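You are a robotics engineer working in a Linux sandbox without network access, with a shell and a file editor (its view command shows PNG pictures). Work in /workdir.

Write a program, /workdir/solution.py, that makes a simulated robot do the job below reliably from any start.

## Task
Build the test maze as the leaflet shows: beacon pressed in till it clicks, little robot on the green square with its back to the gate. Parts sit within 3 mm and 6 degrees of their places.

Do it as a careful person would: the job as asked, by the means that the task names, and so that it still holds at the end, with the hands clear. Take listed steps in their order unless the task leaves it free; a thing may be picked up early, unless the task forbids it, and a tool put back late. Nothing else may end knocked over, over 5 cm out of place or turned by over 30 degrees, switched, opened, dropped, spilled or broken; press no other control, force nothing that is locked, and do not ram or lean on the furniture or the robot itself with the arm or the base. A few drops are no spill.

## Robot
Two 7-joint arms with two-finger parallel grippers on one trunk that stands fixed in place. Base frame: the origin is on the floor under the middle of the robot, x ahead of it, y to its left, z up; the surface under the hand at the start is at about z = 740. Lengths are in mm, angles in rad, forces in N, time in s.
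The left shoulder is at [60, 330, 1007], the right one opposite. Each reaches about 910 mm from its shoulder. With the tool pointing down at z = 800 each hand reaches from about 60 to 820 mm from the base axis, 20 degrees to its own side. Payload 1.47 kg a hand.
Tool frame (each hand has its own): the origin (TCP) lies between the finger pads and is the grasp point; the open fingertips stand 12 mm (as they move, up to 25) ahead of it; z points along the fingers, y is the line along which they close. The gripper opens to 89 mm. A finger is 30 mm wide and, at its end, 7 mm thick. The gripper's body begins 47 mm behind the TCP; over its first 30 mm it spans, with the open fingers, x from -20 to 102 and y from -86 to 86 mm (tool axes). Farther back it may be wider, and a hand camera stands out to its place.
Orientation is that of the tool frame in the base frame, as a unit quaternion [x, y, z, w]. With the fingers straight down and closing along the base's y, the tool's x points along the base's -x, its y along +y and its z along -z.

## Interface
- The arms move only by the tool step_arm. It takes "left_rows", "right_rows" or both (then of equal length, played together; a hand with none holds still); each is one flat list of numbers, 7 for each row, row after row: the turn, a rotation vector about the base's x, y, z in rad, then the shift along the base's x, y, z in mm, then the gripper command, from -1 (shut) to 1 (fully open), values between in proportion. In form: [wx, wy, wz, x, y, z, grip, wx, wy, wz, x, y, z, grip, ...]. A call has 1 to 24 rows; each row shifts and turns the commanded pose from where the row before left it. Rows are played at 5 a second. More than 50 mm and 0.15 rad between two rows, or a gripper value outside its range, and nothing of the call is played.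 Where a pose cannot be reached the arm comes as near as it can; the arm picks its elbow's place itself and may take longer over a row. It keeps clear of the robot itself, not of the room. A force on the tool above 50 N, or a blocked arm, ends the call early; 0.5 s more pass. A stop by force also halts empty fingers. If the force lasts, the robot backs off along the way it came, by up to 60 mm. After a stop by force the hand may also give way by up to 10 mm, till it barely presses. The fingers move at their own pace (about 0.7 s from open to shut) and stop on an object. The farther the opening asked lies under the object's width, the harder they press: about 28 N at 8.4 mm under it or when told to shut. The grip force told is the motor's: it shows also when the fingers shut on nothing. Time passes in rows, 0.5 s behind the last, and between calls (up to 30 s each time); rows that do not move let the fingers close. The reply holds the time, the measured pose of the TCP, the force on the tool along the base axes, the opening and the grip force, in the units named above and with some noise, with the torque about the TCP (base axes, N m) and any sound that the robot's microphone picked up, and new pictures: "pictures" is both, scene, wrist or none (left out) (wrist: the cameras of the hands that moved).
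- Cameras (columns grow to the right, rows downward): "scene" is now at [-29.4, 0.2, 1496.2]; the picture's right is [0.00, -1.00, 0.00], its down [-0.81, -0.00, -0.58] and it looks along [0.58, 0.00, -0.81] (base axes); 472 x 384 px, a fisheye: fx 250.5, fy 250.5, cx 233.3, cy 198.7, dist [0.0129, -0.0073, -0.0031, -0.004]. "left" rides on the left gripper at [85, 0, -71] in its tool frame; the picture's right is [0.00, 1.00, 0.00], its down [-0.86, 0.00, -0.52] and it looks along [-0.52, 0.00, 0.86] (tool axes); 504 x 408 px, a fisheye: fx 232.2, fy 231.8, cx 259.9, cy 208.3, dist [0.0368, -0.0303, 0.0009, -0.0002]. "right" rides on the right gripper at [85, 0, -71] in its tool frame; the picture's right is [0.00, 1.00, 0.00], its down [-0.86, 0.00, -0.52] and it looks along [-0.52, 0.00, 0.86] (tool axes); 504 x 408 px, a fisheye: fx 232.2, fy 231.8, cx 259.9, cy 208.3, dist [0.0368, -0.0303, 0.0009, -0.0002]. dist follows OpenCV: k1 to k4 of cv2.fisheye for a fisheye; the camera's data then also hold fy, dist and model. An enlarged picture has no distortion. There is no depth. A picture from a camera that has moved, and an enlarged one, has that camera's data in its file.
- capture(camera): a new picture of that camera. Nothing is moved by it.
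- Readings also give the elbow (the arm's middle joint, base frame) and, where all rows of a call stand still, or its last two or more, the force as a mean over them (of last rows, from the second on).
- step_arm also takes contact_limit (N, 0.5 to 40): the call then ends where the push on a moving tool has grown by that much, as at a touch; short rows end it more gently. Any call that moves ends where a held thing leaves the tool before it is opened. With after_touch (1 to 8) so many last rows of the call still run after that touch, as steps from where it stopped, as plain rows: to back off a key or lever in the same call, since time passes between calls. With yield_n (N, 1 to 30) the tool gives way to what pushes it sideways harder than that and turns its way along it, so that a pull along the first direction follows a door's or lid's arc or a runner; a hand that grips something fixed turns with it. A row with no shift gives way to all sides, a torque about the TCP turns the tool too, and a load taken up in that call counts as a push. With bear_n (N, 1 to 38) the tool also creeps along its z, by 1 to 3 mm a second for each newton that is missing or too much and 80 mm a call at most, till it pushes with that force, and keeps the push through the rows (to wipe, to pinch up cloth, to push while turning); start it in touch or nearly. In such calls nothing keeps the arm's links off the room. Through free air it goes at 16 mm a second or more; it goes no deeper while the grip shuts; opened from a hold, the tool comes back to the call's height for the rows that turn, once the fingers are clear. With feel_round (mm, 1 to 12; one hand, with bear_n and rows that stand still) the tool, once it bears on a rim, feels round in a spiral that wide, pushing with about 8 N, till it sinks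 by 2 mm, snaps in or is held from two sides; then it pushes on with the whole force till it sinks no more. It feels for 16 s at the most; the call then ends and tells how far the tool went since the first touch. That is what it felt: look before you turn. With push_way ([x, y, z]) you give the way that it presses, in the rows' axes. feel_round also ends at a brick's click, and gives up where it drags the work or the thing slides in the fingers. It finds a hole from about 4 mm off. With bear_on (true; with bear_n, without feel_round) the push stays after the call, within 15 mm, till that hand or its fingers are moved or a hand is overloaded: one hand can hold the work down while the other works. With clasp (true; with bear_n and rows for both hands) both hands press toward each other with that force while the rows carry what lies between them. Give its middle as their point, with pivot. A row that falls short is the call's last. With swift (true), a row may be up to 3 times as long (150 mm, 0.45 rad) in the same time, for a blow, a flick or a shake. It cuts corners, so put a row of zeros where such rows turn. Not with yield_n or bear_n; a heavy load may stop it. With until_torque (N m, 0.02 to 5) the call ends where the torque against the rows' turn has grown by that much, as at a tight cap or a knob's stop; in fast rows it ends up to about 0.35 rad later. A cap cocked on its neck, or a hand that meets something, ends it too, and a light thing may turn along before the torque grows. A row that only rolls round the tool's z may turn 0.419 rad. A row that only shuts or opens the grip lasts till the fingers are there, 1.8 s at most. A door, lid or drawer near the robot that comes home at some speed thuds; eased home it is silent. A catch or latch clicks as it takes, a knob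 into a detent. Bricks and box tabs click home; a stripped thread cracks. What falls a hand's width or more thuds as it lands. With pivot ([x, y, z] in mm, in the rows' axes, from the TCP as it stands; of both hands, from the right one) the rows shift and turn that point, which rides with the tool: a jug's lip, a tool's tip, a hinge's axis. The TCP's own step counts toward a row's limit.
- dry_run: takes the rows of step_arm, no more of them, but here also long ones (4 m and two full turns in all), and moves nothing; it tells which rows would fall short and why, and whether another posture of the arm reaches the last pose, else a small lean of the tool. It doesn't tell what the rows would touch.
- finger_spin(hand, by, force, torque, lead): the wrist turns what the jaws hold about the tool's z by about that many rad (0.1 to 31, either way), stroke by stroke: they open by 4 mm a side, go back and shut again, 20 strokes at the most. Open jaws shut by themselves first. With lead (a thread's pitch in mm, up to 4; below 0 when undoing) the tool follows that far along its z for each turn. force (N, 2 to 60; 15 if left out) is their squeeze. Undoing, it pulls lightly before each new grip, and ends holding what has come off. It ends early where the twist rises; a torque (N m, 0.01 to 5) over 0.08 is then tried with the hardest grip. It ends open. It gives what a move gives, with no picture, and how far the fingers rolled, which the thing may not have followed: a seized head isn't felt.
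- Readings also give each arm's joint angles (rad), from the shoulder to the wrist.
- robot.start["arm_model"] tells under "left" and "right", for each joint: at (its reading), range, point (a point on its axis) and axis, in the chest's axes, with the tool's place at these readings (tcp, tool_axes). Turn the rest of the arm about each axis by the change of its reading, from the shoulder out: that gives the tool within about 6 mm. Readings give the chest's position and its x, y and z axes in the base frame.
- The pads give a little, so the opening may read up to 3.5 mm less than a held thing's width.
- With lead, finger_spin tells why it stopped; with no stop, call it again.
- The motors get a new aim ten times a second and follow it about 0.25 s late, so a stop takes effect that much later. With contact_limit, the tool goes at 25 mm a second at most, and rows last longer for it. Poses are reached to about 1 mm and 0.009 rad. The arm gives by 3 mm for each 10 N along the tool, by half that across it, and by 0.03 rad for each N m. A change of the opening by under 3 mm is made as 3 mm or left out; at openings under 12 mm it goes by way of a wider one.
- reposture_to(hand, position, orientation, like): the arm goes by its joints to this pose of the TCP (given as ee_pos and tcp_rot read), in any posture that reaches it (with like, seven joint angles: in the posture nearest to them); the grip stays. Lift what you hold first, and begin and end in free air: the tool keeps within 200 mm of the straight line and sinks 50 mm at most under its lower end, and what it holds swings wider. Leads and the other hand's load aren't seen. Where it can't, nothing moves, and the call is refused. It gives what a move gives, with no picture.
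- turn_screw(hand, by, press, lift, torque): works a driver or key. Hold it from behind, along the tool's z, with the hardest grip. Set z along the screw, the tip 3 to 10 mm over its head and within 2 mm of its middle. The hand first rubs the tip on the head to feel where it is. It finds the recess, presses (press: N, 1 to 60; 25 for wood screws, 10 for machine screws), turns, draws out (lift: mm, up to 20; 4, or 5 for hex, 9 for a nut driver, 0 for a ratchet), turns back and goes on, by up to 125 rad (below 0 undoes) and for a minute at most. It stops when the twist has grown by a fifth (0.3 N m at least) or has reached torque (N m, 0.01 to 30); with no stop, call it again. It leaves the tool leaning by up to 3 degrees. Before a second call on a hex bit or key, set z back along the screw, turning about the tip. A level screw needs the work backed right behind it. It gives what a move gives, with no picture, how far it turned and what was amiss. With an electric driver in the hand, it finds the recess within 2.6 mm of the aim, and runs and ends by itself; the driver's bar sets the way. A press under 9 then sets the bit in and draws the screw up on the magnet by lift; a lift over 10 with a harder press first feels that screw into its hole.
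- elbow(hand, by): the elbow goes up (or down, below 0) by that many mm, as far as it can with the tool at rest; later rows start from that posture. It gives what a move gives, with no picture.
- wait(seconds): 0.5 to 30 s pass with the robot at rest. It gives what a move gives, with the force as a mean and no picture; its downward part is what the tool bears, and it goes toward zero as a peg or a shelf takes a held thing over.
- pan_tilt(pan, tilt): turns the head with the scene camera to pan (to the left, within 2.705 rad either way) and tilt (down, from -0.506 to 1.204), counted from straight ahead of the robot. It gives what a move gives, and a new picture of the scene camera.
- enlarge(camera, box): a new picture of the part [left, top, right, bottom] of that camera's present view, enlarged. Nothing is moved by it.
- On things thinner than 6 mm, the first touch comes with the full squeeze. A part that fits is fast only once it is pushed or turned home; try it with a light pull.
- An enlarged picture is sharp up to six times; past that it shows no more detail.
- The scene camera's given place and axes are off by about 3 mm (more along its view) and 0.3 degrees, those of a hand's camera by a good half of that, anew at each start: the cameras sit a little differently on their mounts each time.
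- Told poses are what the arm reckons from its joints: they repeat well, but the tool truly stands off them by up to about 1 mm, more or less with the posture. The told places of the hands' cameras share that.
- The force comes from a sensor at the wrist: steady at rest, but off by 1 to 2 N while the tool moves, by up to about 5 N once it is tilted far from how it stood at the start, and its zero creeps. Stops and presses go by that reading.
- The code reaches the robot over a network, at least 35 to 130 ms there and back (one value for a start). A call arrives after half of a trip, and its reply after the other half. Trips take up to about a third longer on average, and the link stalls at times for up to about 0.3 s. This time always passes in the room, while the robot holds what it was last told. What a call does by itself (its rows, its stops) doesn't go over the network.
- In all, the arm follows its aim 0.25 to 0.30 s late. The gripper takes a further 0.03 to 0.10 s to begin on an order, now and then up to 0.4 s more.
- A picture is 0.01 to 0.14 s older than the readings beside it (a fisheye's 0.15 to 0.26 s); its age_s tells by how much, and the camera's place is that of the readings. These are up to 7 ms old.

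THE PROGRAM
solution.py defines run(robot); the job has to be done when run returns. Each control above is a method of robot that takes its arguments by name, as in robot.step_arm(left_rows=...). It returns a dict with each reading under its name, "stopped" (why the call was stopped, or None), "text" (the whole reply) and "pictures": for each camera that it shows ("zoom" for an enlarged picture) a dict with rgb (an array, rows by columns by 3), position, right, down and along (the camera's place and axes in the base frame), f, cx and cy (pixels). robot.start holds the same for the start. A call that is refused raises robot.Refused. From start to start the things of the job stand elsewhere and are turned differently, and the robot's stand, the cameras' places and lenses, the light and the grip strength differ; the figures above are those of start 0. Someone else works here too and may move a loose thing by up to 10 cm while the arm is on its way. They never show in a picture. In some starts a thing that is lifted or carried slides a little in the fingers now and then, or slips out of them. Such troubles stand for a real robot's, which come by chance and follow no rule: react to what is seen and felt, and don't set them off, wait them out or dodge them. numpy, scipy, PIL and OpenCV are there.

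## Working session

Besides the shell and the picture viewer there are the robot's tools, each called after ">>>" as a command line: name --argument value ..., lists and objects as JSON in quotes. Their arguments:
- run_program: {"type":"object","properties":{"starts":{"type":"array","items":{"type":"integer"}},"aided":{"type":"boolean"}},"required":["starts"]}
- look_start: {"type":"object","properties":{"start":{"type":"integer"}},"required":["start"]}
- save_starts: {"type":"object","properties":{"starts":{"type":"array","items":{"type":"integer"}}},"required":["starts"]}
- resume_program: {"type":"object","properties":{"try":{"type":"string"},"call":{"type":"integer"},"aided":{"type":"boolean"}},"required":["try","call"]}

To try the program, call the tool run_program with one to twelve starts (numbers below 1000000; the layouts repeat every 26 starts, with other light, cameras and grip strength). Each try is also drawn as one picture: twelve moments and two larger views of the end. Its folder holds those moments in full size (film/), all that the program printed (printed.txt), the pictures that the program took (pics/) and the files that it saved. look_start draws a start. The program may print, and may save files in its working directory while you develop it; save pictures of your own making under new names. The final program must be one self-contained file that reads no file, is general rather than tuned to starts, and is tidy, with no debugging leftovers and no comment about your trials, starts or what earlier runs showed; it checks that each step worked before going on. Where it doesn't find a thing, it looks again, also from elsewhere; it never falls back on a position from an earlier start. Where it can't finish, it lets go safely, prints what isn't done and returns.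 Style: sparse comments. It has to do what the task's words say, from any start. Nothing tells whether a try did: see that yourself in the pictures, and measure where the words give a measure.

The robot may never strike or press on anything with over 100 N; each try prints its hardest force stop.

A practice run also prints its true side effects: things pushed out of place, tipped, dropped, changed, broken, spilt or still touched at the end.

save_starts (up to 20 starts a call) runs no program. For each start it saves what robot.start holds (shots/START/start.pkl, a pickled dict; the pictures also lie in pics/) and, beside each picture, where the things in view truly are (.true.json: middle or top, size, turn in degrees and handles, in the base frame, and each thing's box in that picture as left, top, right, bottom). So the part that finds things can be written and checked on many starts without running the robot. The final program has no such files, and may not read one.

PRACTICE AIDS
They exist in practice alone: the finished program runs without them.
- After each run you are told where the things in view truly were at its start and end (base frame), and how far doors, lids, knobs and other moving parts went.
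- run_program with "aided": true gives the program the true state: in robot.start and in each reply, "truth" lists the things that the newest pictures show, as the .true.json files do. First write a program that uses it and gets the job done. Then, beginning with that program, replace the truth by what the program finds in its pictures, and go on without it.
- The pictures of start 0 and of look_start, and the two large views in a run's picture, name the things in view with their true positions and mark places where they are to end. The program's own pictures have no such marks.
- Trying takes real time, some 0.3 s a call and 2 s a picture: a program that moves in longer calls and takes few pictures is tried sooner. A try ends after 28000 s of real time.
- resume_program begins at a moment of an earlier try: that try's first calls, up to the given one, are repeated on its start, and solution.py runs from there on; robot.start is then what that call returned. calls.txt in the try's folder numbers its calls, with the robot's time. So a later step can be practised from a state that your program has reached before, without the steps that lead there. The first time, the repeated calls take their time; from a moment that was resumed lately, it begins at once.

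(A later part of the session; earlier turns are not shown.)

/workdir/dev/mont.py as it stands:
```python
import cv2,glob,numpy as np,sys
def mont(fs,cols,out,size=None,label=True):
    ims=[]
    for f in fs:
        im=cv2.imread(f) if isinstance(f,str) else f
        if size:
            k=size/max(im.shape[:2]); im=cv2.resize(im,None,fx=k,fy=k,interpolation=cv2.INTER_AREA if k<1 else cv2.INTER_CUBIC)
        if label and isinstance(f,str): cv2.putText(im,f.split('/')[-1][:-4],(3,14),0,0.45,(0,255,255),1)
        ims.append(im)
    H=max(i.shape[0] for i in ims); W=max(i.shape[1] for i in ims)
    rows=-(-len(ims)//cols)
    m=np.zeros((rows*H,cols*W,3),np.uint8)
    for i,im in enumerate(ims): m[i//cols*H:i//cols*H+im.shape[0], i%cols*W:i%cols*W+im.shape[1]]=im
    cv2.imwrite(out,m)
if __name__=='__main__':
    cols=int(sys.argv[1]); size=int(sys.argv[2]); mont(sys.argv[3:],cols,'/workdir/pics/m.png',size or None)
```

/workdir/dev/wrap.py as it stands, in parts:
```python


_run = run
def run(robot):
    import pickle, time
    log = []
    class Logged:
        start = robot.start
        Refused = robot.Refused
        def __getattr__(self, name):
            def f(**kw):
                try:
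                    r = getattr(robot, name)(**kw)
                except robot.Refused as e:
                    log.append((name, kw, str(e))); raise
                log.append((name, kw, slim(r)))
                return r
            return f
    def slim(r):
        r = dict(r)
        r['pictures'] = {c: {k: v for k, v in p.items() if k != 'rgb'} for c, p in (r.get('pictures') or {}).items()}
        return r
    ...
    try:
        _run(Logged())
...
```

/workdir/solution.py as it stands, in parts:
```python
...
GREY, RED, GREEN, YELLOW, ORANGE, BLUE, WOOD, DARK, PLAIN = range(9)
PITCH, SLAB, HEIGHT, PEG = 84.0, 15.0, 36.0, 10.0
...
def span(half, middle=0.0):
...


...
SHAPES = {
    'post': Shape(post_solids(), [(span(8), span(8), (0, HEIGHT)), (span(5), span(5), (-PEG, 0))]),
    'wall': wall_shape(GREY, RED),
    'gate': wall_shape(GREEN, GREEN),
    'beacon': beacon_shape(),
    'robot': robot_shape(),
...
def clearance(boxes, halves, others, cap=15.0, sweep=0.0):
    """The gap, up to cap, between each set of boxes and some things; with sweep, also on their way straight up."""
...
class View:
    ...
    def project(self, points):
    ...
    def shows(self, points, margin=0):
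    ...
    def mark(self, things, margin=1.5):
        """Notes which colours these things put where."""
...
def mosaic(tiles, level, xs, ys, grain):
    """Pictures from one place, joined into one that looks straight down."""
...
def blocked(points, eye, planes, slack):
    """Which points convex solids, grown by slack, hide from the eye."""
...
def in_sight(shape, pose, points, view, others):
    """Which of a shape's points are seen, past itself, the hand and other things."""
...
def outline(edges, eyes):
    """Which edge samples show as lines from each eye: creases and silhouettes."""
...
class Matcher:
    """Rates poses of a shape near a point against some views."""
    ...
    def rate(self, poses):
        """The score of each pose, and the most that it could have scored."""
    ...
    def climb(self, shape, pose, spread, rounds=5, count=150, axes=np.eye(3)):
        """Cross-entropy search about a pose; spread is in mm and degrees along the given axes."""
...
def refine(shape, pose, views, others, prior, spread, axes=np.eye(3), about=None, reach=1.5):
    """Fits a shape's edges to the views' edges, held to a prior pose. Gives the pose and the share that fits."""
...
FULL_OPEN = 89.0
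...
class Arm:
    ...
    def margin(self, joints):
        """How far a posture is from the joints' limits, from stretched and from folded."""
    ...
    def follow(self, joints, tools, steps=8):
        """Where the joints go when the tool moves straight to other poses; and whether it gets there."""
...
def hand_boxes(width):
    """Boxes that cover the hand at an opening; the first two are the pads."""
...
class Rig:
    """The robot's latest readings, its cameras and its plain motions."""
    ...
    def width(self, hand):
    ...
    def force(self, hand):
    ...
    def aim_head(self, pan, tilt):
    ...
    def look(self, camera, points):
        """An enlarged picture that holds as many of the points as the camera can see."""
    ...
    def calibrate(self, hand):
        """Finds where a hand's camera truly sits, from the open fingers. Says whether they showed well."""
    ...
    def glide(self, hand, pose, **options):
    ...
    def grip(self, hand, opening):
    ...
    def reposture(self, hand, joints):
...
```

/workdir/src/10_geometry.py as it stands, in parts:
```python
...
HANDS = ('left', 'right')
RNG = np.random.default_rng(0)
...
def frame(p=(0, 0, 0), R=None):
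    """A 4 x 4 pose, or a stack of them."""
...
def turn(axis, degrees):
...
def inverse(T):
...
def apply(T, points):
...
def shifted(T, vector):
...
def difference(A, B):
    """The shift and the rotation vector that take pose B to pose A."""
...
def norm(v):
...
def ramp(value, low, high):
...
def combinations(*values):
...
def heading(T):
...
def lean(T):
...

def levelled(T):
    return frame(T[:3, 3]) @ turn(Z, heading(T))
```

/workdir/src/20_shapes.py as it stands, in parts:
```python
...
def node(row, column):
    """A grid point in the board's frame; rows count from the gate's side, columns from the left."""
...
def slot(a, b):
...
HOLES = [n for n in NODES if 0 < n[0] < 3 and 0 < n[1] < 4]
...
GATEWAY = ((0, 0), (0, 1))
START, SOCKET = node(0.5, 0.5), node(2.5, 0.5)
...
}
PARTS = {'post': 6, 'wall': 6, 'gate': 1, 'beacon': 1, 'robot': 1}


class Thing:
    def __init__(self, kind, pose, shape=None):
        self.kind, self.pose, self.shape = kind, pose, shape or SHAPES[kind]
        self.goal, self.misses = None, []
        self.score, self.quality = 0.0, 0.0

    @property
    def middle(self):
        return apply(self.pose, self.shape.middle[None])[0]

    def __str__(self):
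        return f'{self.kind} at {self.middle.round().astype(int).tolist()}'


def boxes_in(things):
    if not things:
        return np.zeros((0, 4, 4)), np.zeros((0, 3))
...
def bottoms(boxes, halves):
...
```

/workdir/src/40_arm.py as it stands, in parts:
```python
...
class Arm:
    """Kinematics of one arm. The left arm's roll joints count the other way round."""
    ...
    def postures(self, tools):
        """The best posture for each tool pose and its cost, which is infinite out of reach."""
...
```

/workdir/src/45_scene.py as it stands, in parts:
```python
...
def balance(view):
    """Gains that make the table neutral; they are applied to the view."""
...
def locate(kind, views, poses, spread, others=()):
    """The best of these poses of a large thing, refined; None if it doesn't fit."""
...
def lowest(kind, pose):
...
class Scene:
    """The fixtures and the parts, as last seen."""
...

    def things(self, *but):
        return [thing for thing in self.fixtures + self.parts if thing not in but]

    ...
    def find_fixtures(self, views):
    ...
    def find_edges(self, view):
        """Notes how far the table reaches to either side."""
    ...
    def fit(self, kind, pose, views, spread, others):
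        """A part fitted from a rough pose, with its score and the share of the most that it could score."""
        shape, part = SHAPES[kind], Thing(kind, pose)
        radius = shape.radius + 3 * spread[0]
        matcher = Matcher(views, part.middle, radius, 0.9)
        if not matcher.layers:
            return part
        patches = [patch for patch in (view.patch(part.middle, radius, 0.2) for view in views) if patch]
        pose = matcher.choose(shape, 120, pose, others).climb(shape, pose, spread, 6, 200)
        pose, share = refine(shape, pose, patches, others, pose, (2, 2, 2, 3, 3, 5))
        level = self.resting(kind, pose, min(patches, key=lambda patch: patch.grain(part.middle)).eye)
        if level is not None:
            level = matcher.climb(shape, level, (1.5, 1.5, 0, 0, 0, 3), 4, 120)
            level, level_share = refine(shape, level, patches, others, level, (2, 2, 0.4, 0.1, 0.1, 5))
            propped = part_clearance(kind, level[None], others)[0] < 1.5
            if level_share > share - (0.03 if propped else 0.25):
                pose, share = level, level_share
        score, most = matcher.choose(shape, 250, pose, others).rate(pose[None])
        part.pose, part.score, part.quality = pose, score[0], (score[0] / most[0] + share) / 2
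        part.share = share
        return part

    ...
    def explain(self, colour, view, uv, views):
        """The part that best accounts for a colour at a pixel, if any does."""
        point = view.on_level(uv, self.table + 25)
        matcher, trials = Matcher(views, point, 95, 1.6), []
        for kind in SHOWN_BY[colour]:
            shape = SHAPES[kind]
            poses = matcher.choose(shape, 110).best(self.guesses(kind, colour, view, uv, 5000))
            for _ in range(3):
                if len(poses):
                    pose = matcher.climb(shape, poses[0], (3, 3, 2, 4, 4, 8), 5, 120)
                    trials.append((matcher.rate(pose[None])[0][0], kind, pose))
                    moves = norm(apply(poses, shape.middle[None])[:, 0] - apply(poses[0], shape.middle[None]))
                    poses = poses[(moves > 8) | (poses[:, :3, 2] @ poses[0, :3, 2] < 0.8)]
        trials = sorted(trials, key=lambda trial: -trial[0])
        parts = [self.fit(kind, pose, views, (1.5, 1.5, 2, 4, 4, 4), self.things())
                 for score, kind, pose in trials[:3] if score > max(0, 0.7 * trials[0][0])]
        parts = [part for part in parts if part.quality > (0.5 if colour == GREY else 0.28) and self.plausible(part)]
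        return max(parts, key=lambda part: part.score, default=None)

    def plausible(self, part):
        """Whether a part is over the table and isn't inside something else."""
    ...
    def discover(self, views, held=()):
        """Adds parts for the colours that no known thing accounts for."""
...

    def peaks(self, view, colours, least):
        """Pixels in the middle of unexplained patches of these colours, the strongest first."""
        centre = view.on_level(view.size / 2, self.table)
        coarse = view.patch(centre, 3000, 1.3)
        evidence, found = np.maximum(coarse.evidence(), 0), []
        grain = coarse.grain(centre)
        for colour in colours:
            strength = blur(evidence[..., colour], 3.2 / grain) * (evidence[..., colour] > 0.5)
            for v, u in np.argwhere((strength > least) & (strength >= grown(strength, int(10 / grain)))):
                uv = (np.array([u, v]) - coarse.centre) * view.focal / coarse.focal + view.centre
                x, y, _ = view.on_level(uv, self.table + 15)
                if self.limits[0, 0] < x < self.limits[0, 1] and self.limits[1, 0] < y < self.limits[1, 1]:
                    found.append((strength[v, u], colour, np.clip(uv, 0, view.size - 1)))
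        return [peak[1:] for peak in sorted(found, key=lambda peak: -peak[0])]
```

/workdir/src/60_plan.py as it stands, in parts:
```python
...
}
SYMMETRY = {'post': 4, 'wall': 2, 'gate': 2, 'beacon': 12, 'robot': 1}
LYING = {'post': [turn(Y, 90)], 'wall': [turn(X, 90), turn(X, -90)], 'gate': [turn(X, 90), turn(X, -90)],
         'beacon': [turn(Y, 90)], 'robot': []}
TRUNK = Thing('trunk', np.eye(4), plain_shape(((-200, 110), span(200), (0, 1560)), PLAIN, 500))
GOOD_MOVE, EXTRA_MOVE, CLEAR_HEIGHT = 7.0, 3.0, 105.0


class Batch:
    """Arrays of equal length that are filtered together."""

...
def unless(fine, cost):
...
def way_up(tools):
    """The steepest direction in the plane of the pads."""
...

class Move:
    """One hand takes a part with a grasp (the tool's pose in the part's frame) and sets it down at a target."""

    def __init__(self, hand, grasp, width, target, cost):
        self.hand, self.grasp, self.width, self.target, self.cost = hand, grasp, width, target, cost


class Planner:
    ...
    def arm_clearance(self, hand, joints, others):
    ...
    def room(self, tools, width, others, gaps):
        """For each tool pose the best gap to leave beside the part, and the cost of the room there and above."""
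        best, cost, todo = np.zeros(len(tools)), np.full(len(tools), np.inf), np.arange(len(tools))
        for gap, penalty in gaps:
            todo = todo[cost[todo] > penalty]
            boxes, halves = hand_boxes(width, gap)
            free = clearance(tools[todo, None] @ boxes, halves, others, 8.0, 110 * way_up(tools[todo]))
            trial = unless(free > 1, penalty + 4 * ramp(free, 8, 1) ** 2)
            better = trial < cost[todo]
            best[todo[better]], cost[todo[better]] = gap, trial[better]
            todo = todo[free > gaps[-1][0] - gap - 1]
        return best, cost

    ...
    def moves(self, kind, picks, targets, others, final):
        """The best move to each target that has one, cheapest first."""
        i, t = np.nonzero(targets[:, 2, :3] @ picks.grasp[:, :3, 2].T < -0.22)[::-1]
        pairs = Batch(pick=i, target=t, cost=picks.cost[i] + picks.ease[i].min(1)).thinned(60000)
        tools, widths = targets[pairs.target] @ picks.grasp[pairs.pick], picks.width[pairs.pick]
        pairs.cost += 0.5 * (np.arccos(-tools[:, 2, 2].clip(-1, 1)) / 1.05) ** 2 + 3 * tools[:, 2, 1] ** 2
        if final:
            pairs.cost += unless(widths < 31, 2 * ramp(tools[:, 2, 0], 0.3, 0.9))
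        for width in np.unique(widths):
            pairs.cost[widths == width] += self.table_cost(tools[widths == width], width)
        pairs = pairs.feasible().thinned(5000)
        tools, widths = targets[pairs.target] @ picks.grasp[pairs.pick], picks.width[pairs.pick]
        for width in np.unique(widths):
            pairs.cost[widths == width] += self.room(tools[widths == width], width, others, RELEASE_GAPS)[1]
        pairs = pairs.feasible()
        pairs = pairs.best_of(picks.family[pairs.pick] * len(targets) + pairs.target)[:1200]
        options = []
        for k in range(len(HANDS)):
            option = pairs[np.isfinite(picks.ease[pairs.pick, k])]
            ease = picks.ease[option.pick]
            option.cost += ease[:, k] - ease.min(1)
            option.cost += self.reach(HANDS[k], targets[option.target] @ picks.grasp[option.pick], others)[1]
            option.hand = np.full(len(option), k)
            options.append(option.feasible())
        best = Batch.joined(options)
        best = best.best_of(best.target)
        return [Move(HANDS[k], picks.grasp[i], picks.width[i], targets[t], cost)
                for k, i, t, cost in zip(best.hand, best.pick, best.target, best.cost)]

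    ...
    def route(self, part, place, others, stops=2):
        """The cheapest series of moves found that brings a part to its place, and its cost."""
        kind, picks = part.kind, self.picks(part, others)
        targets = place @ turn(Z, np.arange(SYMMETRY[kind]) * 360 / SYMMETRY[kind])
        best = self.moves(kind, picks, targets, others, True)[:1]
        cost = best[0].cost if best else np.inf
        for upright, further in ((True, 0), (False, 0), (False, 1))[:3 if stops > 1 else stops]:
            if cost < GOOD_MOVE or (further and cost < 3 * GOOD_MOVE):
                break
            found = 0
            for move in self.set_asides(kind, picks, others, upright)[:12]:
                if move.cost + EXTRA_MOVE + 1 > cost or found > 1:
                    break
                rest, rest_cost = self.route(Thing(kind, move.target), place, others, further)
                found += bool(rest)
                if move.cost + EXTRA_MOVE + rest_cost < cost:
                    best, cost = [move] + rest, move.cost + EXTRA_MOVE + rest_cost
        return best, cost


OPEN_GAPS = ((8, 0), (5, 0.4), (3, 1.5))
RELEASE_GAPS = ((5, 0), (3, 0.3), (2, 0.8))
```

View /workdir/pics/a.png

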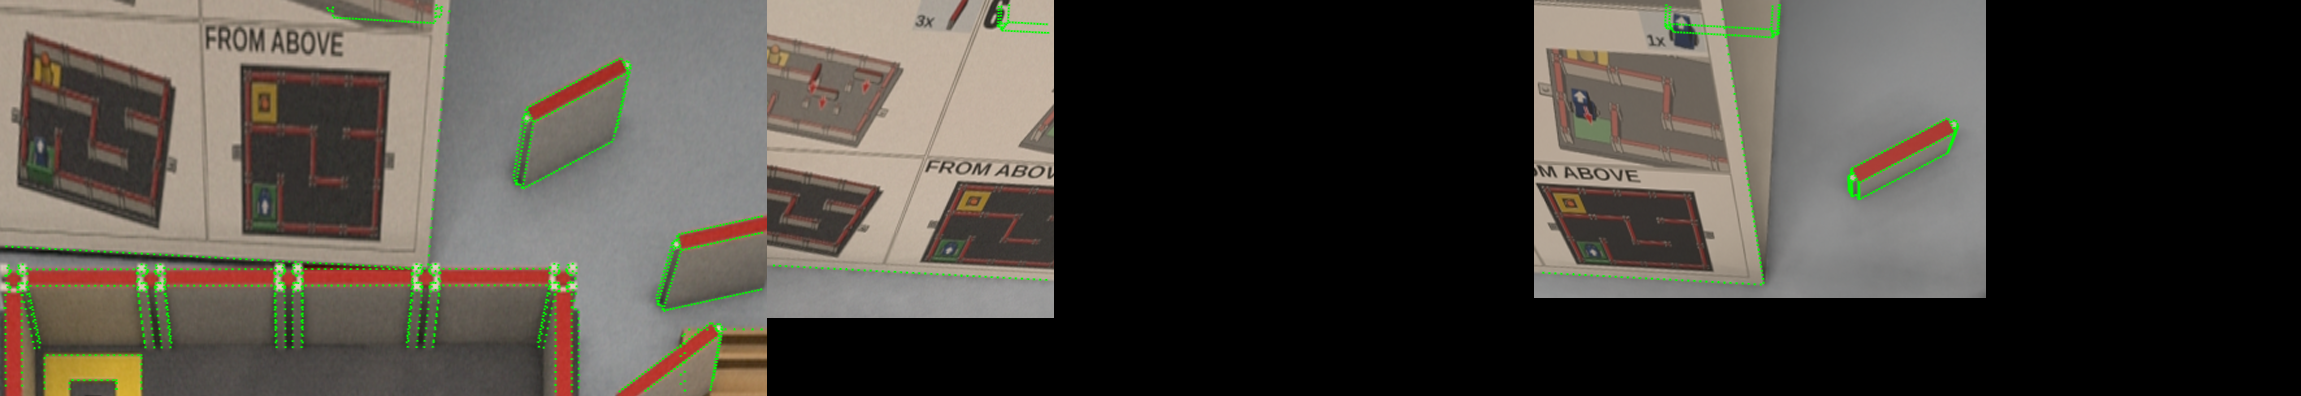

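```bash
cd /workdir && cat > dev/plan1.py <<'EOF'
exec(open('/workdir/dev/lib.py').read())
start=pickle.load(open('/workdir/shots/0/start.pkl','rb'))
arms={h:Arm(h,start) for h in HANDS}
def pointing_down(position, yaw, tilt=0): return frame(position) @ turn(Z, yaw) @ turn(Y, 180 + tilt)
parked={h:arms[h].postures(pointing_down((230,480*arms[h].side,1120),90*arms[h].side)[None])[0][0] for h in HANDS}
WALLS=[((0,1),(1,1)),((2,0),(2,1)),((2,1),(2,2)),((1,2),(2,2)),((1,2),(1,3)),((2,3),(2,4))]
def load(s):
    th=[Thing(k,p) for k,p in pickle.load(open(f'/workdir/dev/scene{s}.pkl','rb'))]
    sc=Scene(th[0]); sc.fixtures=[t for t in th if t.kind not in PARTS]; sc.parts=[t for t in th if t.kind in PARTS and t.middle[0]<950]
    return sc
def tilt_of(T): return int(round(np.degrees(np.arccos(-T[2,2]))*np.sign(T[2,0]+1e-6)))
if __name__=='__main__':
  for s in map(int,sys.argv[1:]):
    sc=load(s); pl=Planner(arms,sc,parked); B=sc.board.pose
    goals=[('post',frame(node(*n))) for n in sorted(HOLES,key=lambda n:n[1])]+[('beacon',frame(SOCKET))]+[('wall',slot(*l)) for l in WALLS]+[('robot',frame(START)),('gate',slot(*GATEWAY))]
    print('layout',s)
    for kind,g in goals:
        loose=sorted([p for p in sc.parts if p.kind==kind and p.goal is None],key=lambda p:-p.middle[1])
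        if not loose: print('  no',kind); continue
        p=loose[0]; t=time.time()
        mv,c=pl.route(p,B@g,sc.things(p))
        pose=p.pose; d=[]
        for m in mv:
            d.append('%s w%d %d>%d c%.1f'%(m.hand[0],m.width,tilt_of(pose@m.grasp),tilt_of(m.target@m.grasp),m.cost)); pose=m.target
        print('  %-26s lean %3d t %4.1f'%(p,lean(p.pose),time.time()-t),' | '.join(d) or 'NONE',flush=True)
        p.pose=B@g; p.goal=1
EOF
time python3 dev/plan1.py 0
```

```text
layout 0
  post at [561, 418, 763]    lean   0 t  0.5 l w16 0>0 c0.2
  post at [637, 398, 763]    lean   0 t  0.4 l w16 0>0 c0.2
  post at [438, 303, 763]    lean   0 t  0.5 l w16 -10>-10 c0.3
  post at [745, 238, 763]    lean   0 t  0.5 l w16 10>10 c0.3
  post at [412, 236, 763]    lean   0 t  0.5 r w16 10>10 c0.3
  post at [706, 224, 763]    lean   0 t  0.5 l w16 10>10 c0.5
  beacon at [434, 416, 752]  lean  90 t  0.3 l w24 61>-30 c5.9
  wall at [872, -180, 758]   lean   0 t  0.9 r w74 40>40 c2.1 | r w10 0>0 c0.3
  wall at [479, -210, 758]   lean   0 t  0.5 l w10 -15>-15 c1.8
  wall at [388, -220, 758]   lean   0 t  0.5 l w10 5>5 c0.4
  wall at [697, -238, 763]   lean  10 t  0.6 r w10 11>1 c0.3
  wall at [785, -276, 758]   lean   0 t  0.3 r w10 -15>-15 c2.4
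  wall at [374, -325, 759]   lean   0 t  0.4 r w10 10>10 c1.3
  robot at [529, 498, 766]   lean   0 t  0.3 l w30 0>0 c0.3
  gate at [463, -304, 758]   lean   0 t  6.7 NONE
real	0m14.524s
user	0m14.527s
sys	0m0.308s
```

```bash
cd /workdir && python3 - <<'EOF'
p='src/60_plan.py'; s=open(p).read()
s=s.replace('''

OPEN_GAPS = ((8, 0), (5, 0.4), (3, 1.5))
RELEASE_GAPS = ((5, 0), (3, 0.3), (2, 0.8))
''','')
s=s.replace('''GOOD_MOVE, EXTRA_MOVE, CLEAR_HEIGHT = 7.0, 3.0, 105.0
''','''GOOD_MOVE, EXTRA_MOVE, CLEAR_HEIGHT = 7.0, 3.0, 105.0
# How far each finger may stand off a part, what that costs, and the least room that it must leave.
OPEN_GAPS = ((8, 0, 1), (5, 0.4, 1), (3, 1.5, 1))
RELEASE_GAPS = ((5, 0, 1), (3, 0.3, 1), (1.3, 0.8, 0))
''')
s=s.replace("for gap, penalty in gaps:","for gap, penalty, least in gaps:").replace("unless(free > 1, penalty + 4 * ramp(free, 8, 1) ** 2)","unless(free > least, penalty + 5 * ramp(free, 8, 0) ** 2)")
s=s.rstrip()+'''

    def hover(self, hand, tool, width, load=None):
        """A pose and posture above a tool pose, with the hand and its load clear of all that is low."""
        boxes, halves = hand_boxes(width)
        low = bottoms(tool @ boxes, halves).min()
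        if load:
            low = min(low, lowest(load.kind, tool @ inverse(load.grasp)))
        up, arm = way_up(tool), self.arms[hand]
        above = shifted(tool, up * max(40, self.scene.table + CLEAR_HEIGHT - low) / up[2])
        joints, cost = arm.postures(np.array([tool, above]))
        followed, fine = arm.follow(joints[:1], above[None])
        if not np.isfinite(cost[0]) or not (fine[0] or np.isfinite(cost[1])):
            raise Trouble('a pose is out of reach')
        return above, followed[0] if fine[0] else joints[1]

    def passable(self, hand, starts, ends, body, others):
        """Which straight joint motions keep the arm and a body in the tool's frame clear."""
        shares = np.linspace(0, 1, 25)[:, None]
        joints = starts[:, None] * (1 - shares) + ends[:, None] * shares
        tools = self.arms[hand].tool(joints)
        boxes = tools.reshape(-1, 1, 4, 4) @ body[0]
        gaps = np.minimum(clearance(boxes, body[1], others + [TRUNK, self.idle[hand]], 20.0),
                          bottoms(boxes, body[1]).min(1) - self.scene.table - 60).reshape(len(starts), -1)
        gaps = np.minimum(gaps, self.arm_clearance(hand, joints, others))
        return gaps, tools[..., :3, 3]

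    def path(self, hand, start, end, body, others, direct=True):
        """Postures to pass through on the way from one to another."""
        arm = self.arms[hand]
        vias = (start + end) / 2 + RNG.standard_normal((400, 7)) * RNG.uniform(0.05, 0.7, (400, 1))
        vias = vias[np.argsort(norm(vias - start) + norm(vias - end))]
        vias = np.vstack([(start + end) / 2, vias[arm.margin(vias) > 0.2]])[0 if direct else 1:]
        for some in np.split(vias, [1, 20, 80, 200]):
            legs = [self.passable(hand, np.tile(q, (len(some), 1)), some, body, others) for q in (start, end)]
            fine = np.ones(len(some), bool)
            for gaps, points in legs:
                fine &= (gaps >= np.minimum(18, gaps[:, :1] - 1 + 0.1 * norm(points - points[:, :1]))).all(1)
            if fine.any():
                via = some[fine.argmax()]
                stops = [start, end] if np.allclose(via, (start + end) / 2) else [start, via, end]
                return [q for a, b in zip(stops, stops[1:]) for q in self.pieces(arm, a, b)]
        raise Trouble('the arm has no free way')

    def pieces(self, arm, start, end):
        """A joint motion cut up so that the tool keeps near a straight line in each piece."""
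        shares = np.linspace(0, 1, 13)[:, None]
        points = arm.tool(start + shares * (end - start))[:, :3, 3]
        off = points - (points[0] + shares * (points[-1] - points[0]))
        if norm(off).max() < 130 and points[:, 2].min() > points[[0, -1], 2].min() - 30:
            return [end]
        return self.pieces(arm, start, (start + end) / 2) + self.pieces(arm, (start + end) / 2, end)


'''
s=s.replace('''class Move:
    """One hand takes a part with a grasp (the tool's pose in the part's frame) and sets it down at a target."""

    def __init__(self, hand, grasp, width, target, cost):
        self.hand, self.grasp, self.width, self.target, self.cost = hand, grasp, width, target, cost
''','''class Trouble(Exception):
    """A step didn't work; the job goes on from what can be seen."""


class Move:
    """One hand takes a part with a grasp (the tool's pose in the part's frame) and sets it down at a target."""

    def __init__(self, kind, hand, grasp, width, target, cost):
        self.kind, self.hand, self.grasp, self.width, self.target, self.cost = kind, hand, grasp, width, target, cost
        self.goal = None
''').replace("return [Move(HANDS[k],","return [Move(kind, HANDS[k],")
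s=s.replace('''        """Which straight joint motions keep the arm and a body in the tool's frame clear."""''','''        """The room round the arm and a body in the tool's frame along straight joint motions; the tool's track."""''')
open(p,'w').write(s)

p='src/45_scene.py'; s=open(p).read()
s=s.replace('''    def things(self, *but):''','''    def loose(self, kind=None):
        return [part for part in self.parts if part.goal is None and kind in (None, part.kind)]

    def lacking(self):
        return [kind for kind, count in PARTS.items() if sum(part.kind == kind for part in self.parts) < count]

    def move_board(self, pose):
        self.board.pose = pose
        for part in self.parts:
            if part.goal is not None:
                part.pose = pose @ part.goal

    def things(self, *but):''')
s=s.replace('''        part.share = share
''','')
s=s.replace("part.quality > (0.5 if colour == GREY else 0.28) and self.plausible(part)]",
 "part.quality > (0.5 if colour == GREY else 0.28)\n                 and part.score > 120 and self.plausible(part)]")
s=s.replace('''    def peaks(self''','''    def visible(self, thing, view, others):
        """The share of a thing's near side that a view shows."""
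        spots = thing.shape.spots[::max(1, len(thing.shape.spots) // 300)]
        spots = spots[((apply(inverse(thing.pose), view.eye[None]) - spots[:, :3]) * spots[:, 3:6]).sum(1) > 0]
        points = apply(thing.pose, spots[:, :3])
        own = ~blocked(spots[:, :3], apply(inverse(thing.pose), view.eye[None])[0], thing.shape.planes, -0.02)
        return in_sight(thing.shape, thing.pose, spots[own, :3], view, others).mean() if view.shows(points).any() else 0.0

    def follow_fixtures(self, view, held):
        """Puts the fixtures where a close view has them."""
        for thing in self.fixtures:
            others = self.things(thing) + list(held)
            if thing.kind != 'leaflet' and self.visible(thing, view, others) > 0.12:
                matcher = Matcher([view], thing.middle, thing.shape.radius, 1.0).choose(thing.shape, 300, thing.pose, others)
                pose = matcher.climb(thing.shape, thing.pose, (2, 2, 0, 0, 0, 0), 4, 100)
                pose, share = refine(thing.shape, pose, [view], others, thing.pose, (1, 1, 0.01, 0.01, 0.01, 0.1))
                if share > 0.5:
                    thing.pose = pose
        self.move_board(self.board.pose)

    def update(self, view, held=()):
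        """Brings the loose parts in a close view up to date: refitted, gone or newly seen."""
        self.follow_fixtures(view, held)
        seen, doubtful = [], []
        for part in self.loose():
            others = self.things(part) + list(held)
            share = self.visible(part, view, others)
            if share > 0.35:
                view.known[:] = 0
                view.mark(others + view.hand, 1.0)
                again = self.fit(part.kind, part.pose, [view], (2.5, 2.5, 1, 2, 2, 4), others)
                if again.quality > 0.4:
                    part.pose, part.quality = again.pose, again.quality
                    seen.append(part)
                if again.quality < 0.65:
                    doubtful.append((part, again.quality > 0.4 or share < 0.6))
        self.parts = [part for part in self.parts if part not in dict(doubtful)]
        found = self.discover([view], held)
        for part, credible in doubtful:
            twins = [new for new in found if norm(new.middle - part.middle) < 20]
            for twin in twins:
                twin.misses = part.misses
            if credible and not twins:
                self.parts.append(part)
        self.trim(seen + found)

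    def trim(self, seen=()):
        """Forgets parts beyond the number of their kind: first those that a part now seen may have been."""
        for kind, count in PARTS.items():
            while sum(part.kind == kind for part in self.parts) > count and self.loose(kind):
                fresh = [part.middle for part in seen if part.kind == kind]
                self.parts.remove(min(self.loose(kind), key=lambda part: part.quality + (
                    3 if part in seen else min([norm(part.middle - p) / 100 for p in fresh] + [2]))))

    def peaks(self''')
open(p,'w').write(s)

p='src/10_geometry.py'; s=open(p).read()
s=s.replace('''def levelled(T):
    return frame(T[:3, 3]) @ turn(Z, heading(T))
''','''def levelled(T):
    return frame(T[:3, 3]) @ turn(Z, heading(T))


def pointing_down(position, yaw):
    return frame(position) @ turn(Z, yaw) @ turn(Y, 180)


def around(point, radius, height):
    """Points that bound an upright cylinder about a point."""
    angles = np.arange(8) * np.pi / 4
    return point + np.array([(radius * np.cos(a), radius * np.sin(a), z) for a in angles for z in span(height)])
''')
open(p,'w').write(s)
EOF
cat > src/70_job.py <<'EOF'
# ---------------------------------------------------------------- the job

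WALLS = [((0, 1), (1, 1)), ((2, 0), (2, 1)), ((2, 1), (2, 2)), ((1, 2), (2, 2)), ((1, 2), (1, 3)), ((2, 3), (2, 4))]
# How far each part goes down into the board or between its posts.
ENTRY = {'post': PEG, 'beacon': PEG, 'wall': HEIGHT, 'gate': HEIGHT, 'robot': 0.0}


def steps_of(walls):
    """The leaflet's steps: the kind of part, and its places in the board's frame from left to right."""
    slots = sorted((slot(*link) for link in walls), key=lambda pose: -pose[1, 3])
    return [('post', [frame(node(*n)) for n in sorted(HOLES, key=lambda n: n[1])]), ('beacon', [frame(SOCKET)]),
            ('wall', slots[:3]), ('wall', slots[3:]), ('robot', [frame(START + 0.7 * X)]), ('gate', [slot(*GATEWAY)])]


def misfit(kind, pose, place):
    """How far a part is from a place, in mm and degrees."""
    turns = np.arange(SYMMETRY[kind] * (10 if kind == 'beacon' else 1))
    places = place @ turn(Z, turns * 360 / len(turns))
    middle = SHAPES[kind].middle[None]
    return norm(apply(pose, middle) - apply(place, middle))[0], np.degrees(norm(difference(pose, places)[1]).min())


class Job:
    def __init__(self, robot):
        self.rig, self.Refused = Rig(robot), robot.Refused
        self.parked = {hand: arm.postures(pointing_down((230, 480 * arm.side, 1120), 90 * arm.side)[None])[0][0]
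                       for hand, arm in self.rig.arms.items()}
        self.scene = self.planner = self.load = None
        self.calibrated = set()
        self.steps = steps_of(WALLS)

    # ------------------------------------------------------------ moving

    def body(self, hand):
        """The hand and its load as boxes in the tool's frame."""
        boxes, halves = hand_boxes(self.rig.width(hand))
        if self.load and self.load.hand == hand:
            shape = SHAPES[self.load.kind]
            return np.vstack([boxes, inverse(self.load.grasp) @ shape.boxes]), np.vstack([halves, shape.halves])
        return boxes, halves

    def is_parked(self, hand):
        return norm(difference(self.rig.tool(hand), self.rig.arms[hand].tool(self.parked[hand]))[0]) < 20

    def travel(self, hand, joints):
        """Brings an arm to a posture through free air, with the other arm out of the way."""
        for other in HANDS:
            if other != hand and not self.is_parked(other):
                self.go(other, self.parked[other])
        self.go(hand, joints)

    def go(self, hand, joints):
        for attempt in range(4):
            try:
                start = self.rig.joints(hand)
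                for posture in self.planner.path(hand, start, joints, self.body(hand), self.scene.things(), not attempt):
                    self.rig.reposture(hand, posture)
                    self.check_load()
                return
            except self.Refused as refusal:
                log('refused', refusal)
        raise Trouble('the arm refuses the way')

    def settle(self, hand, pose, tolerance=0.4, **options):
        """Moves straight to a pose, and corrects by the readings."""
        for _ in range(4):
            stopped = self.rig.glide(hand, pose, rest=2, **options)
            self.check_load()
            shift, twist = difference(pose, self.rig.tool(hand))
            if stopped:
                raise Trouble('the hand met something')
            if norm(shift) + 40 * norm(twist) < tolerance:
                break
        log('  settle', _, shift, np.degrees(twist))
        if norm(shift) + 40 * norm(twist) > 4:
            raise Trouble('the hand fell short')

    def rise(self, hand, pace=12.0):
        """Lifts the hand, along its pads, until it and its load are above all that is low."""
        tool, (boxes, halves) = self.rig.tool(hand), self.body(hand)
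        lack, up = self.scene.table + CLEAR_HEIGHT - bottoms(tool @ boxes, halves).min(), way_up(tool)
        if lack > 3:
            stopped = self.rig.step(hand, up * lack / up[2], pace=pace, rest=1)
            self.check_load()
            if stopped or (self.rig.tool(hand) - tool)[2, 3] < lack - 20:
                raise Trouble('the hand could not rise')

    def check_load(self):
        if self.load and self.rig.width(self.load.hand) < self.load.width - 6:
            kind, self.load = self.load.kind, None
            raise Trouble(f'the {kind} slipped out')

    # ------------------------------------------------------------ looking

    def tiled(self, camera, xs, ys, level):
        tiles = [self.rig.look(camera, combinations(x, y, (level - 10, level + 30)))
                 for x in zip(xs, xs[1:]) for y in zip(ys, ys[1:])]
        return mosaic(tiles, level, (xs[0], xs[-1]), (min(ys), max(ys)), 0.85)

    def overview(self):
        """The whole table from the head, with both arms aside."""
        self.rig.aim_head(0.0, 0.8)
        view = self.tiled('scene', (270, 560, 960), np.linspace(-640, 640, 5), 750)
        self.rig.gains['scene'] *= balance(view)
        return view

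    def overlook(self, hand, eye, xs):
        """One side of the table from a hand's camera at about this place."""
        arm, table = self.rig.arms[hand], self.scene.table
        options = combinations((0, -30, -60, -100, -150), (0, -40), (0, 15, 22, 30, 38))
        tools = turn(Y, -options[:, 2]) @ pointing_down((0, 0, 0), 90 * arm.side)
        tools[:, :3, 3] = eye + options[:, :2] @ [X, Z] - (tools @ self.rig.mounts[hand])[:, :3, 3]
        joints, cost = self.planner.reach(hand, tools, self.scene.things())
        self.travel(hand, joints[(cost + options @ (-1 / 100, -1 / 170, 1 / 35)).argmin()])
        self.rig.grip(hand, FULL_OPEN)
        if hand not in self.calibrated and self.rig.calibrate(hand):
            self.calibrated.add(hand)
        view = self.tiled(hand, xs, arm.side * np.array((-40, 170, 380, 620)), table + 10)
        view.mark(self.scene.fixtures + view.hand)
        self.rig.gains[hand] *= balance(view)
        view.known[:] = 0
        return view

    def board_in(self, views, others=(), spread=(3, 3, 2, 0.3, 0.3, 0.4), search=2.5):
        """Where some views have the board."""
        board = self.scene.board
        others = [part for part in self.scene.parts] + list(others)
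        matcher = Matcher(views[:1], board.middle, board.shape.radius, 1.0).choose(board.shape, 400, board.pose, others)
        pose = matcher.climb(board.shape, board.pose, (search, search, search / 2, 0, 0, 0.2), 5, 120)
        pose, share = refine(board.shape, pose, views, others, board.pose, spread)
        log('  board', (pose - board.pose)[:3, 3], np.degrees(difference(pose, board.pose)[1]), '%.2f' % share)
        if share < 0.45:
            raise Trouble('the board does not show well')
        return pose

    def find_board(self):
        for hand in HANDS:
            self.rig.reposture(hand, self.parked[hand])
        view = self.overview()
        grid = combinations(range(470, 780, 7), range(-231, 232, 7), [740 + SLAB], range(-12, 13, 3))
        board = locate('board', [view], frame(grid[:, :3]) @ turn(Z, grid[:, 3]), (3, 3, 0.1, 0.02, 0.02, 1))
        if board is None:
            raise Trouble('the board is not to be seen')
        self.scene = Scene(board)
        self.scene.find_edges(view)
        self.scene.find_fixtures([view])
        self.planner = Planner(self.rig.arms, self.scene, self.parked)
        return view

    def survey(self, overview=None):
        """Finds the fixtures and all loose parts afresh, from the head and from both hands."""
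        scene, views, boards = self.scene, [], []
        x, y, _ = scene.board.pose[:3, 3]
        for hand in HANDS:
            side = y / 2 + 160 * self.rig.arms[hand].side
            for eye, xs in (((x + 100, side, 440), (400, 680, 960)), ((440, side, 400), (260, 600))):
                views.append(self.overlook(hand, eye + scene.table * Z, xs))
                boards.append(self.board_in(views[-1:], search=5))
        if overview is None:
            self.travel(HANDS[-1], self.parked[HANDS[-1]])
            overview = self.overview()
        scene.move_board(levelled(np.mean(boards[::2], 0)))
        scene.table = scene.board.pose[2, 3] - SLAB
        views, boards = [overview] + views, [self.board_in([overview], spread=(5, 5, 6, 0.5, 0.5, 0.5), search=5)] + boards
        for view, board in zip(views, boards):
            view.pose = scene.board.pose @ inverse(board) @ view.pose
            view.known[:] = 0
        scene.parts = [part for part in scene.parts if part.goal is not None]
        scene.find_fixtures([views[0], views[1], views[3]])
        scene.discover(views)
        scene.trim()
        keep('survey', views, scene)
        log('survey', scene.board.pose[:3, 3], [(str(p), round(float(lean(p.pose))), round(p.quality, 2), round(p.score)) for p in scene.parts])

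    def inspect(self, hand, point, radius):
        view = self.rig.look(hand, around(point, radius, 40))
        self.scene.update(view, self.held())
        keep('inspect', [view], self.scene, self.held())

    def held(self):
        if not self.load:
            return []
        return [Thing(self.load.kind, self.rig.tool(self.load.hand) @ inverse(self.load.grasp))]

    def measure_load(self, view):
        """Corrects the grasp by how the part shows between the fingers."""
        move, part, tool = self.load, self.held()[0], self.rig.tool(self.load.hand)
        view.known[:] = 0
        view.mark(self.scene.things(), 1.0)
        matcher = Matcher([view], part.middle, part.shape.radius + 20, 0.4)
        fits = []
        for reach in (1.5, 4, 8):
            pose = part.pose
            for spread in (reach, 1):
                matcher.choose(part.shape, 250, pose)
                pose = matcher.climb(part.shape, pose, (spread, 0.3, spread, 0, 2 * spread, 0), 6, 200, tool[:3, :3])
            pose, share = refine(part.shape, pose, [view], [], pose, (1.5, 0.7, 1.5, 0.7, 2, 0.7), tool[:3, :3], reach=1.0)
            score, most = matcher.choose(part.shape, 300, pose).rate(pose[None])
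            fits.append((share + score[0] / most[0], pose))
            shift, twist = difference(pose, part.pose)
            log('  load', reach, shift @ tool[:3, :3], np.degrees(twist @ tool[:3, :3]), '%.2f %.2f' % (share, score[0] / most[0]))
            if share > 0.75:
                break
        quality, pose = max(fits, key=lambda fit: fit[0])
        keep('load', [view], None, [Thing(part.kind, pose)])
        if quality < 0.6:
            raise Trouble(f'the {part.kind} does not show well in the hand')
        move.grasp = inverse(pose) @ tool

    # ------------------------------------------------------------ taking and setting down

    def find_again(self, kind, pose, tolerance):
        """The loose part of a kind that is at about this pose, in the frame nearest to it."""
        for part in self.scene.loose(kind):
            poses = part.pose @ turn(Z, np.arange(SYMMETRY[kind]) * 360 / SYMMETRY[kind])
            twists = norm(difference(poses, pose)[1])
            if norm(part.middle - Thing(kind, pose).middle) < tolerance and twists.min() < 0.02 * tolerance + 0.14 * (kind == 'beacon'):
                part.pose = poses[twists.argmin()]
                return part
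        return None

    def take(self, part, move):
        """Looks at a part from close by and takes it. Says whether it was where the move has it."""
        rig, hand, planned = self.rig, move.hand, part.pose
        self.travel(hand, self.planner.hover(hand, planned @ move.grasp, FULL_OPEN)[1])
        rig.grip(hand, FULL_OPEN)
        for radius in (110, part.shape.radius + 15):
            self.inspect(hand, part.middle, radius)
            part = self.find_again(move.kind, planned, 8)
            if part is None:
                return False
            log('  seen', (part.pose - planned)[:3, 3], np.degrees(difference(part.pose, planned)[1]), '%.2f' % part.quality)
            tool = part.pose @ move.grasp
            (gap,), (cost,) = self.planner.room(tool[None], move.width, self.scene.things(part), OPEN_GAPS)
            if not np.isfinite(cost):
                return False
            if radius > 100:
                up, (boxes, halves) = way_up(tool), hand_boxes(move.width)
                top = apply(part.pose, part.shape.corners)[:, 2].max()
                ready = shifted(tool, up * (top + 10 - bottoms(tool @ boxes, halves).min()) / up[2])
                self.settle(hand, shifted(ready, up * ((rig.tool(hand) - ready)[2, 3] / up[2])), 3)
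                self.settle(hand, ready, 3, pace=12)
        try:
            rig.openings[hand] = min(move.width + 2 * gap, FULL_OPEN)
            self.settle(hand, shifted(tool, up * ((rig.tool(hand) - tool)[2, 3] / up[2])), 1)
            if rig.glide(hand, tool, pace=3, contact_limit=5):
                log('  touched', (rig.tool(hand) - tool)[:3, 3])
                if (rig.tool(hand) - tool)[2, 3] > 3:
                    raise Trouble(f'the fingers met something at the {part}')
                rig.step(hand, 1.5 * up)
            else:
                self.settle(hand, tool, 1)
            move.grasp = inverse(part.pose) @ rig.tool(hand)
            rig.grip(hand, max(move.width - 10, 0))
            log('  grip', rig.width(hand), rig.force(hand))
            if not move.width - 5 < rig.width(hand) < move.width + 2:
                raise Trouble(f'the grasp of the {part} failed')
        except Trouble:
            part.misses.append(tool)
            rig.grip(hand, min(move.width + 2 * gap, FULL_OPEN))
            raise
        self.scene.parts.remove(part)
        self.load = move
        move.grasp = frame((0, -np.inner((inverse(move.grasp) @ np.r_[part.shape.middle, 1])[:3], Y), 0))[None][0] @ inverse(move.grasp)
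        move.grasp = inverse(move.grasp)
        self.rise(hand, 6)
        return True

    def aim(self, height):
        """Holds the load at a height over its place on the board, by what the hand's camera shows of both."""
        move = self.load
        for _ in range(4):
            part, place = self.held()[0], self.scene.board.pose @ move.goal
            wide = self.rig.look(move.hand, around(place[:3, 3] + 15 * Z, 130, 20))
            close = self.rig.look(move.hand, around(part.middle, part.shape.radius + 6, part.shape.radius))
            self.measure_load(close)
            board = self.board_in([wide, close], self.held())
            seated = board @ move.goal @ move.grasp
            pose = shifted(seated, height * board[:3, 2])
            before = self.held()[0].pose
            keep('aim', [wide], None, [Thing('board', board)] + self.held())
            shift, twist = difference(pose @ inverse(move.grasp), before)
            log(' aim', height, shift, np.degrees(twist))
            if norm(shift[:2]) < 0.5 and abs(shift[2]) < 2 and norm(twist) < 0.02:
                break
            self.settle(move.hand, shifted(pose, min(shift[2], 0) * -Z), 1)
            self.settle(move.hand, pose, pace=8)
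            if norm(shift) < 1.5 and norm(twist) < 0.03:
                break
        return seated

    def seat(self, seated):
        """Lowers the load into its place. Gives how far it stays short."""
        rig, hand = self.rig, self.load.hand
        for attempt in range(3):
            short = (rig.tool(hand) - seated)[2, 3]
            before = rig.force(hand)
            stopped = rig.step(hand, -(short + 3) * Z, pace=2, contact_limit=6 + 5 * attempt)
            self.check_load()
            short = (rig.tool(hand) - seated)[2, 3]
            log(' seat', attempt, (rig.tool(hand) - seated)[:3, 3], rig.force(hand) - before, bool(stopped), rig.now['text'][-100:] if 'click' in rig.heard else '')
            if short < 1.5:
                break
        return short

    def let_go(self):
        """Opens the fingers as far as there is room, and rises. Gives the part as it was left."""
        move, part, rig = self.load, self.held()[0], self.rig
        (gap,), _ = self.planner.room(rig.tool(move.hand)[None], move.width, self.scene.things(), RELEASE_GAPS)
        self.load = None
        rig.grip(move.hand, min(move.width + 2 * max(gap, RELEASE_GAPS[-1][0]), FULL_OPEN))
        self.scene.parts.append(part)
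        self.rise(move.hand, 8)
        rig.grip(move.hand, FULL_OPEN)
        return part

    def check_place(self, hand, part, goal):
        """Notes a part as placed if the hand's camera shows it there."""
        place = self.scene.board.pose @ goal
        wide = self.rig.look(hand, around(place[:3, 3] + 15 * Z, 130, 20))
        close = self.rig.look(hand, around(part.middle, part.shape.radius + 15, part.shape.radius))
        self.scene.move_board(self.board_in([wide, close]))
        place, others = self.scene.board.pose @ goal, self.scene.things(part)
        close.mark(others + close.hand, 1.0)
        matcher = Matcher([close], part.middle, part.shape.radius + 15, 0.4).choose(part.shape, 250, place, others)
        pose = matcher.climb(part.shape, place, (0.7, 0.7, 1.5, 1, 1, 1))
        part.pose, share = refine(part.shape, pose, [close], others, place, (1, 1, 2, 2, 2, 3), reach=1.0)
        off, turned = misfit(part.kind, part.pose, place)
        log(' placed', (part.pose - place)[:3, 3], np.degrees(difference(part.pose, place)[1]), '%.2f' % share)
        keep('placed', [close], None, [part])
        if share > 0.5 and off < 2 and turned < 4:
            part.goal, part.pose = goal, place
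        else:
            self.scene.update(wide)

    def put(self):
        move, rig, hand = self.load, self.rig, self.load.hand
        self.travel(hand, self.planner.hover(hand, move.target @ move.grasp, move.width, move)[1])
        rig.step(hand, rest=1)
        if move.goal is not None:
            seated = self.aim(ENTRY[move.kind] + 4)
            rig.heard = ''
            self.seat(seated)
            self.check_place(hand, self.let_go(), move.goal)
        else:
            part = self.held()[0]
            self.measure_load(rig.look(hand, around(part.middle, part.shape.radius + 6, part.shape.radius)))
            tool = move.target @ move.grasp
            self.settle(hand, shifted(tool, (rig.tool(hand) - tool)[2, 3] * Z), 3)
            self.settle(hand, shifted(tool, 6 * Z), 1, pace=10)
            stopped = rig.step(hand, -12 * Z, pace=1, contact_limit=3)
            log(' down', bool(stopped), (rig.tool(hand) - tool)[:3, 3])
            self.check_load()
            part = self.let_go()
            self.inspect(hand, part.middle, 90)

    # ------------------------------------------------------------ the order of work

    def open_places(self, step):
        kind, goals = step
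        done = [part.goal for part in self.scene.parts if part.kind == kind and part.goal is not None]
        return [goal for goal in goals if not any(norm((goal - other)[:3, 3]) < 1 for other in done)]

    def choose(self, step):
        """The part to move next for a step, and how."""
        scene, kind = self.scene, step[0]
        goals = self.open_places(step)
        parts = sorted(scene.loose(kind), key=lambda part: -part.middle[1])
        plans = []
        for stops in (0, 2):
            for rank, part in enumerate(parts):
                goal = goals[min(rank, len(goals) - 1)]
                moves, cost = self.planner.route(part, scene.board.pose @ goal, scene.things(part), stops)
                if moves:
                    moves[-1].goal = inverse(scene.board.pose) @ moves[-1].target
                    plans.append((cost + 3 * (rank >= len(goals)), part, moves))
                    if plans[-1][0] < GOOD_MOVE + stops * EXTRA_MOVE:
                        return min(plans, key=lambda plan: plan[0])[1:]
        if not plans:
            raise Trouble(f'no way was found to bring a {kind}')
        return min(plans, key=lambda plan: plan[0])[1:]

    def build(self):
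        self.survey(self.find_board())
        for step in self.steps:
            for _ in range(25):
                if not self.open_places(step):
                    break
                try:
                    part, moves = self.choose(step)
                    log('MOVE', part, [(m.hand, m.width, round(float(m.cost), 1)) for m in moves], self.rig.now['clock'])
                    if self.take(part, moves[0]):
                        self.put()
                except Trouble as trouble:
                    log('TROUBLE', trouble)
                    return


def run(robot):
    job = Job(robot)
    job.build()
    for hand in HANDS:
        job.go(hand, job.parked[hand])
EOF
cat > dev/debug.py <<'EOF'


np.set_printoptions(precision=2, suppress=True, linewidth=200)
KEPT = []
def log(*a):
    print(*a)
def keep(name, views, scene=None, extra=()):
    things = (scene.things() if scene else []) + list(extra)
    KEPT.append(name)
    for j, view in enumerate(views):
        im = np.clip(view.image ** 0.7 * 255, 0, 255).astype(np.uint8)[:, :, ::-1].copy()
        for t in things:
            e = t.shape.edges[outline(t.shape.edges, apply(inverse(t.pose), view.eye[None]))[0]]
            e = e[in_sight(t.shape, t.pose, e[:, :3], view, [o for o in things if o is not t])]
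            for u, v in view.project(apply(t.pose, e[:, :3])):
                cv2.circle(im, (int(round(u * 8)), int(round(v * 8))), 6, (0, 255, 0), -1, cv2.LINE_AA, 3)
        cv2.imwrite('k%03d_%s%s.jpg' % (len(KEPT), name, j or ''), im)
    print('   [k%03d %s]' % (len(KEPT), name))
EOF
cat > dev/mk.sh <<'EOF'
#!/bin/sh
cd /workdir && cat src/*.py dev/debug.py $1 dev/wrap.py > solution.py && python3 -m pyflakes solution.py 2>/dev/null | head; python3 -c "import ast;ast.parse(open('/workdir/solution.py').read())"
EOF
chmod +x dev/mk.sh; dev/mk.sh; python3 dev/plan1.py 0 | tail -3
```

```text
  wall at [374, -325, 759]   lean   0 t  0.4 r w10 10>10 c1.3
  robot at [529, 498, 766]   lean   0 t  0.3 l w30 0>0 c0.3
  gate at [463, -304, 758]   lean   0 t  0.5 r w10 -5>-5 c5.8
```

```bash
cd /workdir && python3 - <<'EOF'
p='src/70_job.py'; s=open(p).read()
s=s.replace('''            move.grasp = inverse(part.pose) @ rig.tool(hand)
            rig.grip(hand, max''','''            offset = (inverse(tool) @ rig.tool(hand))[:3, 3]
            rig.grip(hand, max''')
a=s.index("        move.grasp = frame((0, -np.inner"); b=s.index("        self.rise(hand, 6)")
s=s[:a]+"        move.grasp = move.grasp @ frame(offset * (1, 0, 1))\n"+s[b:]
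a=s.index("def misfit"); b=s.index("class Job")
s=s[:a]+s[b:]
a=s.index("    def find_again"); b=s.index("    def take(")
s=s[:a]+'''    def find_again(self, kind, pose):
        """The loose part of a kind that is at about this pose, if there is one."""
        for part in self.scene.loose(kind):
            off, turned = misfit(kind, part.pose, pose)
            if off < 8 and turned < 9:
                part.pose = nearest_twin(kind, part.pose, pose)
                return part
        return None

'''+s[b:]
s=s.replace("self.find_again(move.kind, planned, 8)","self.find_again(move.kind, planned)")
open(p,'w').write(s)
p='src/60_plan.py'; s=open(p).read()
s=s.replace("SYMMETRY = {'post': 4, 'wall': 2, 'gate': 2, 'beacon': 12, 'robot': 1}\n","")
s=s.replace("targets = place @ turn(Z, np.arange(SYMMETRY[kind]) * 360 / SYMMETRY[kind])","targets = twins(kind, place)[::15 if kind == 'beacon' else 1]")
open(p,'w').write(s)
p='src/20_shapes.py'; s=open(p).read()
s=s.replace('''PARTS = {'post': 6, 'wall': 6, 'gate': 1, 'beacon': 1, 'robot': 1}
''','''PARTS = {'post': 6, 'wall': 6, 'gate': 1, 'beacon': 1, 'robot': 1}
SYMMETRY = {'post': 4, 'wall': 2, 'gate': 2, 'beacon': 180, 'robot': 1}


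def twins(kind, pose):
    """The poses in which a part looks the same."""
    return pose @ turn(Z, np.arange(SYMMETRY[kind]) * 360 / SYMMETRY[kind])


def nearest_twin(kind, pose, other):
    poses = twins(kind, pose)
    return poses[norm(difference(poses, other)[1]).argmin()]


def misfit(kind, pose, place):
    """How far a part is from a place, in mm and in degrees."""
    pose, middle = nearest_twin(kind, pose, place), SHAPES[kind].middle[None]
    return norm(apply(pose, middle) - apply(place, middle))[0], np.degrees(norm(difference(pose, place)[1]))
''')
open(p,'w').write(s)
p='src/45_scene.py'; s=open(p).read()
s=s.replace('''        score, most = matcher.choose(shape, 250, pose, others).rate(pose[None])
''','''        if kind == 'beacon':
            pose = min(twins(kind, pose), key=lambda twin: twin[2, 0])
        score, most = matcher.choose(shape, 250, pose, others).rate(pose[None])
''')
s=s.replace("twins = [new for","heirs = [new for").replace("""            for twin in twins:
                twin.misses = part.misses
            if credible and not twins:""","""            for heir in heirs:
                heir.misses = part.misses
            if credible and not heirs:""")
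open(p,'w').write(s)
EOF
dev/mk.sh
```

```text
(no output)
```

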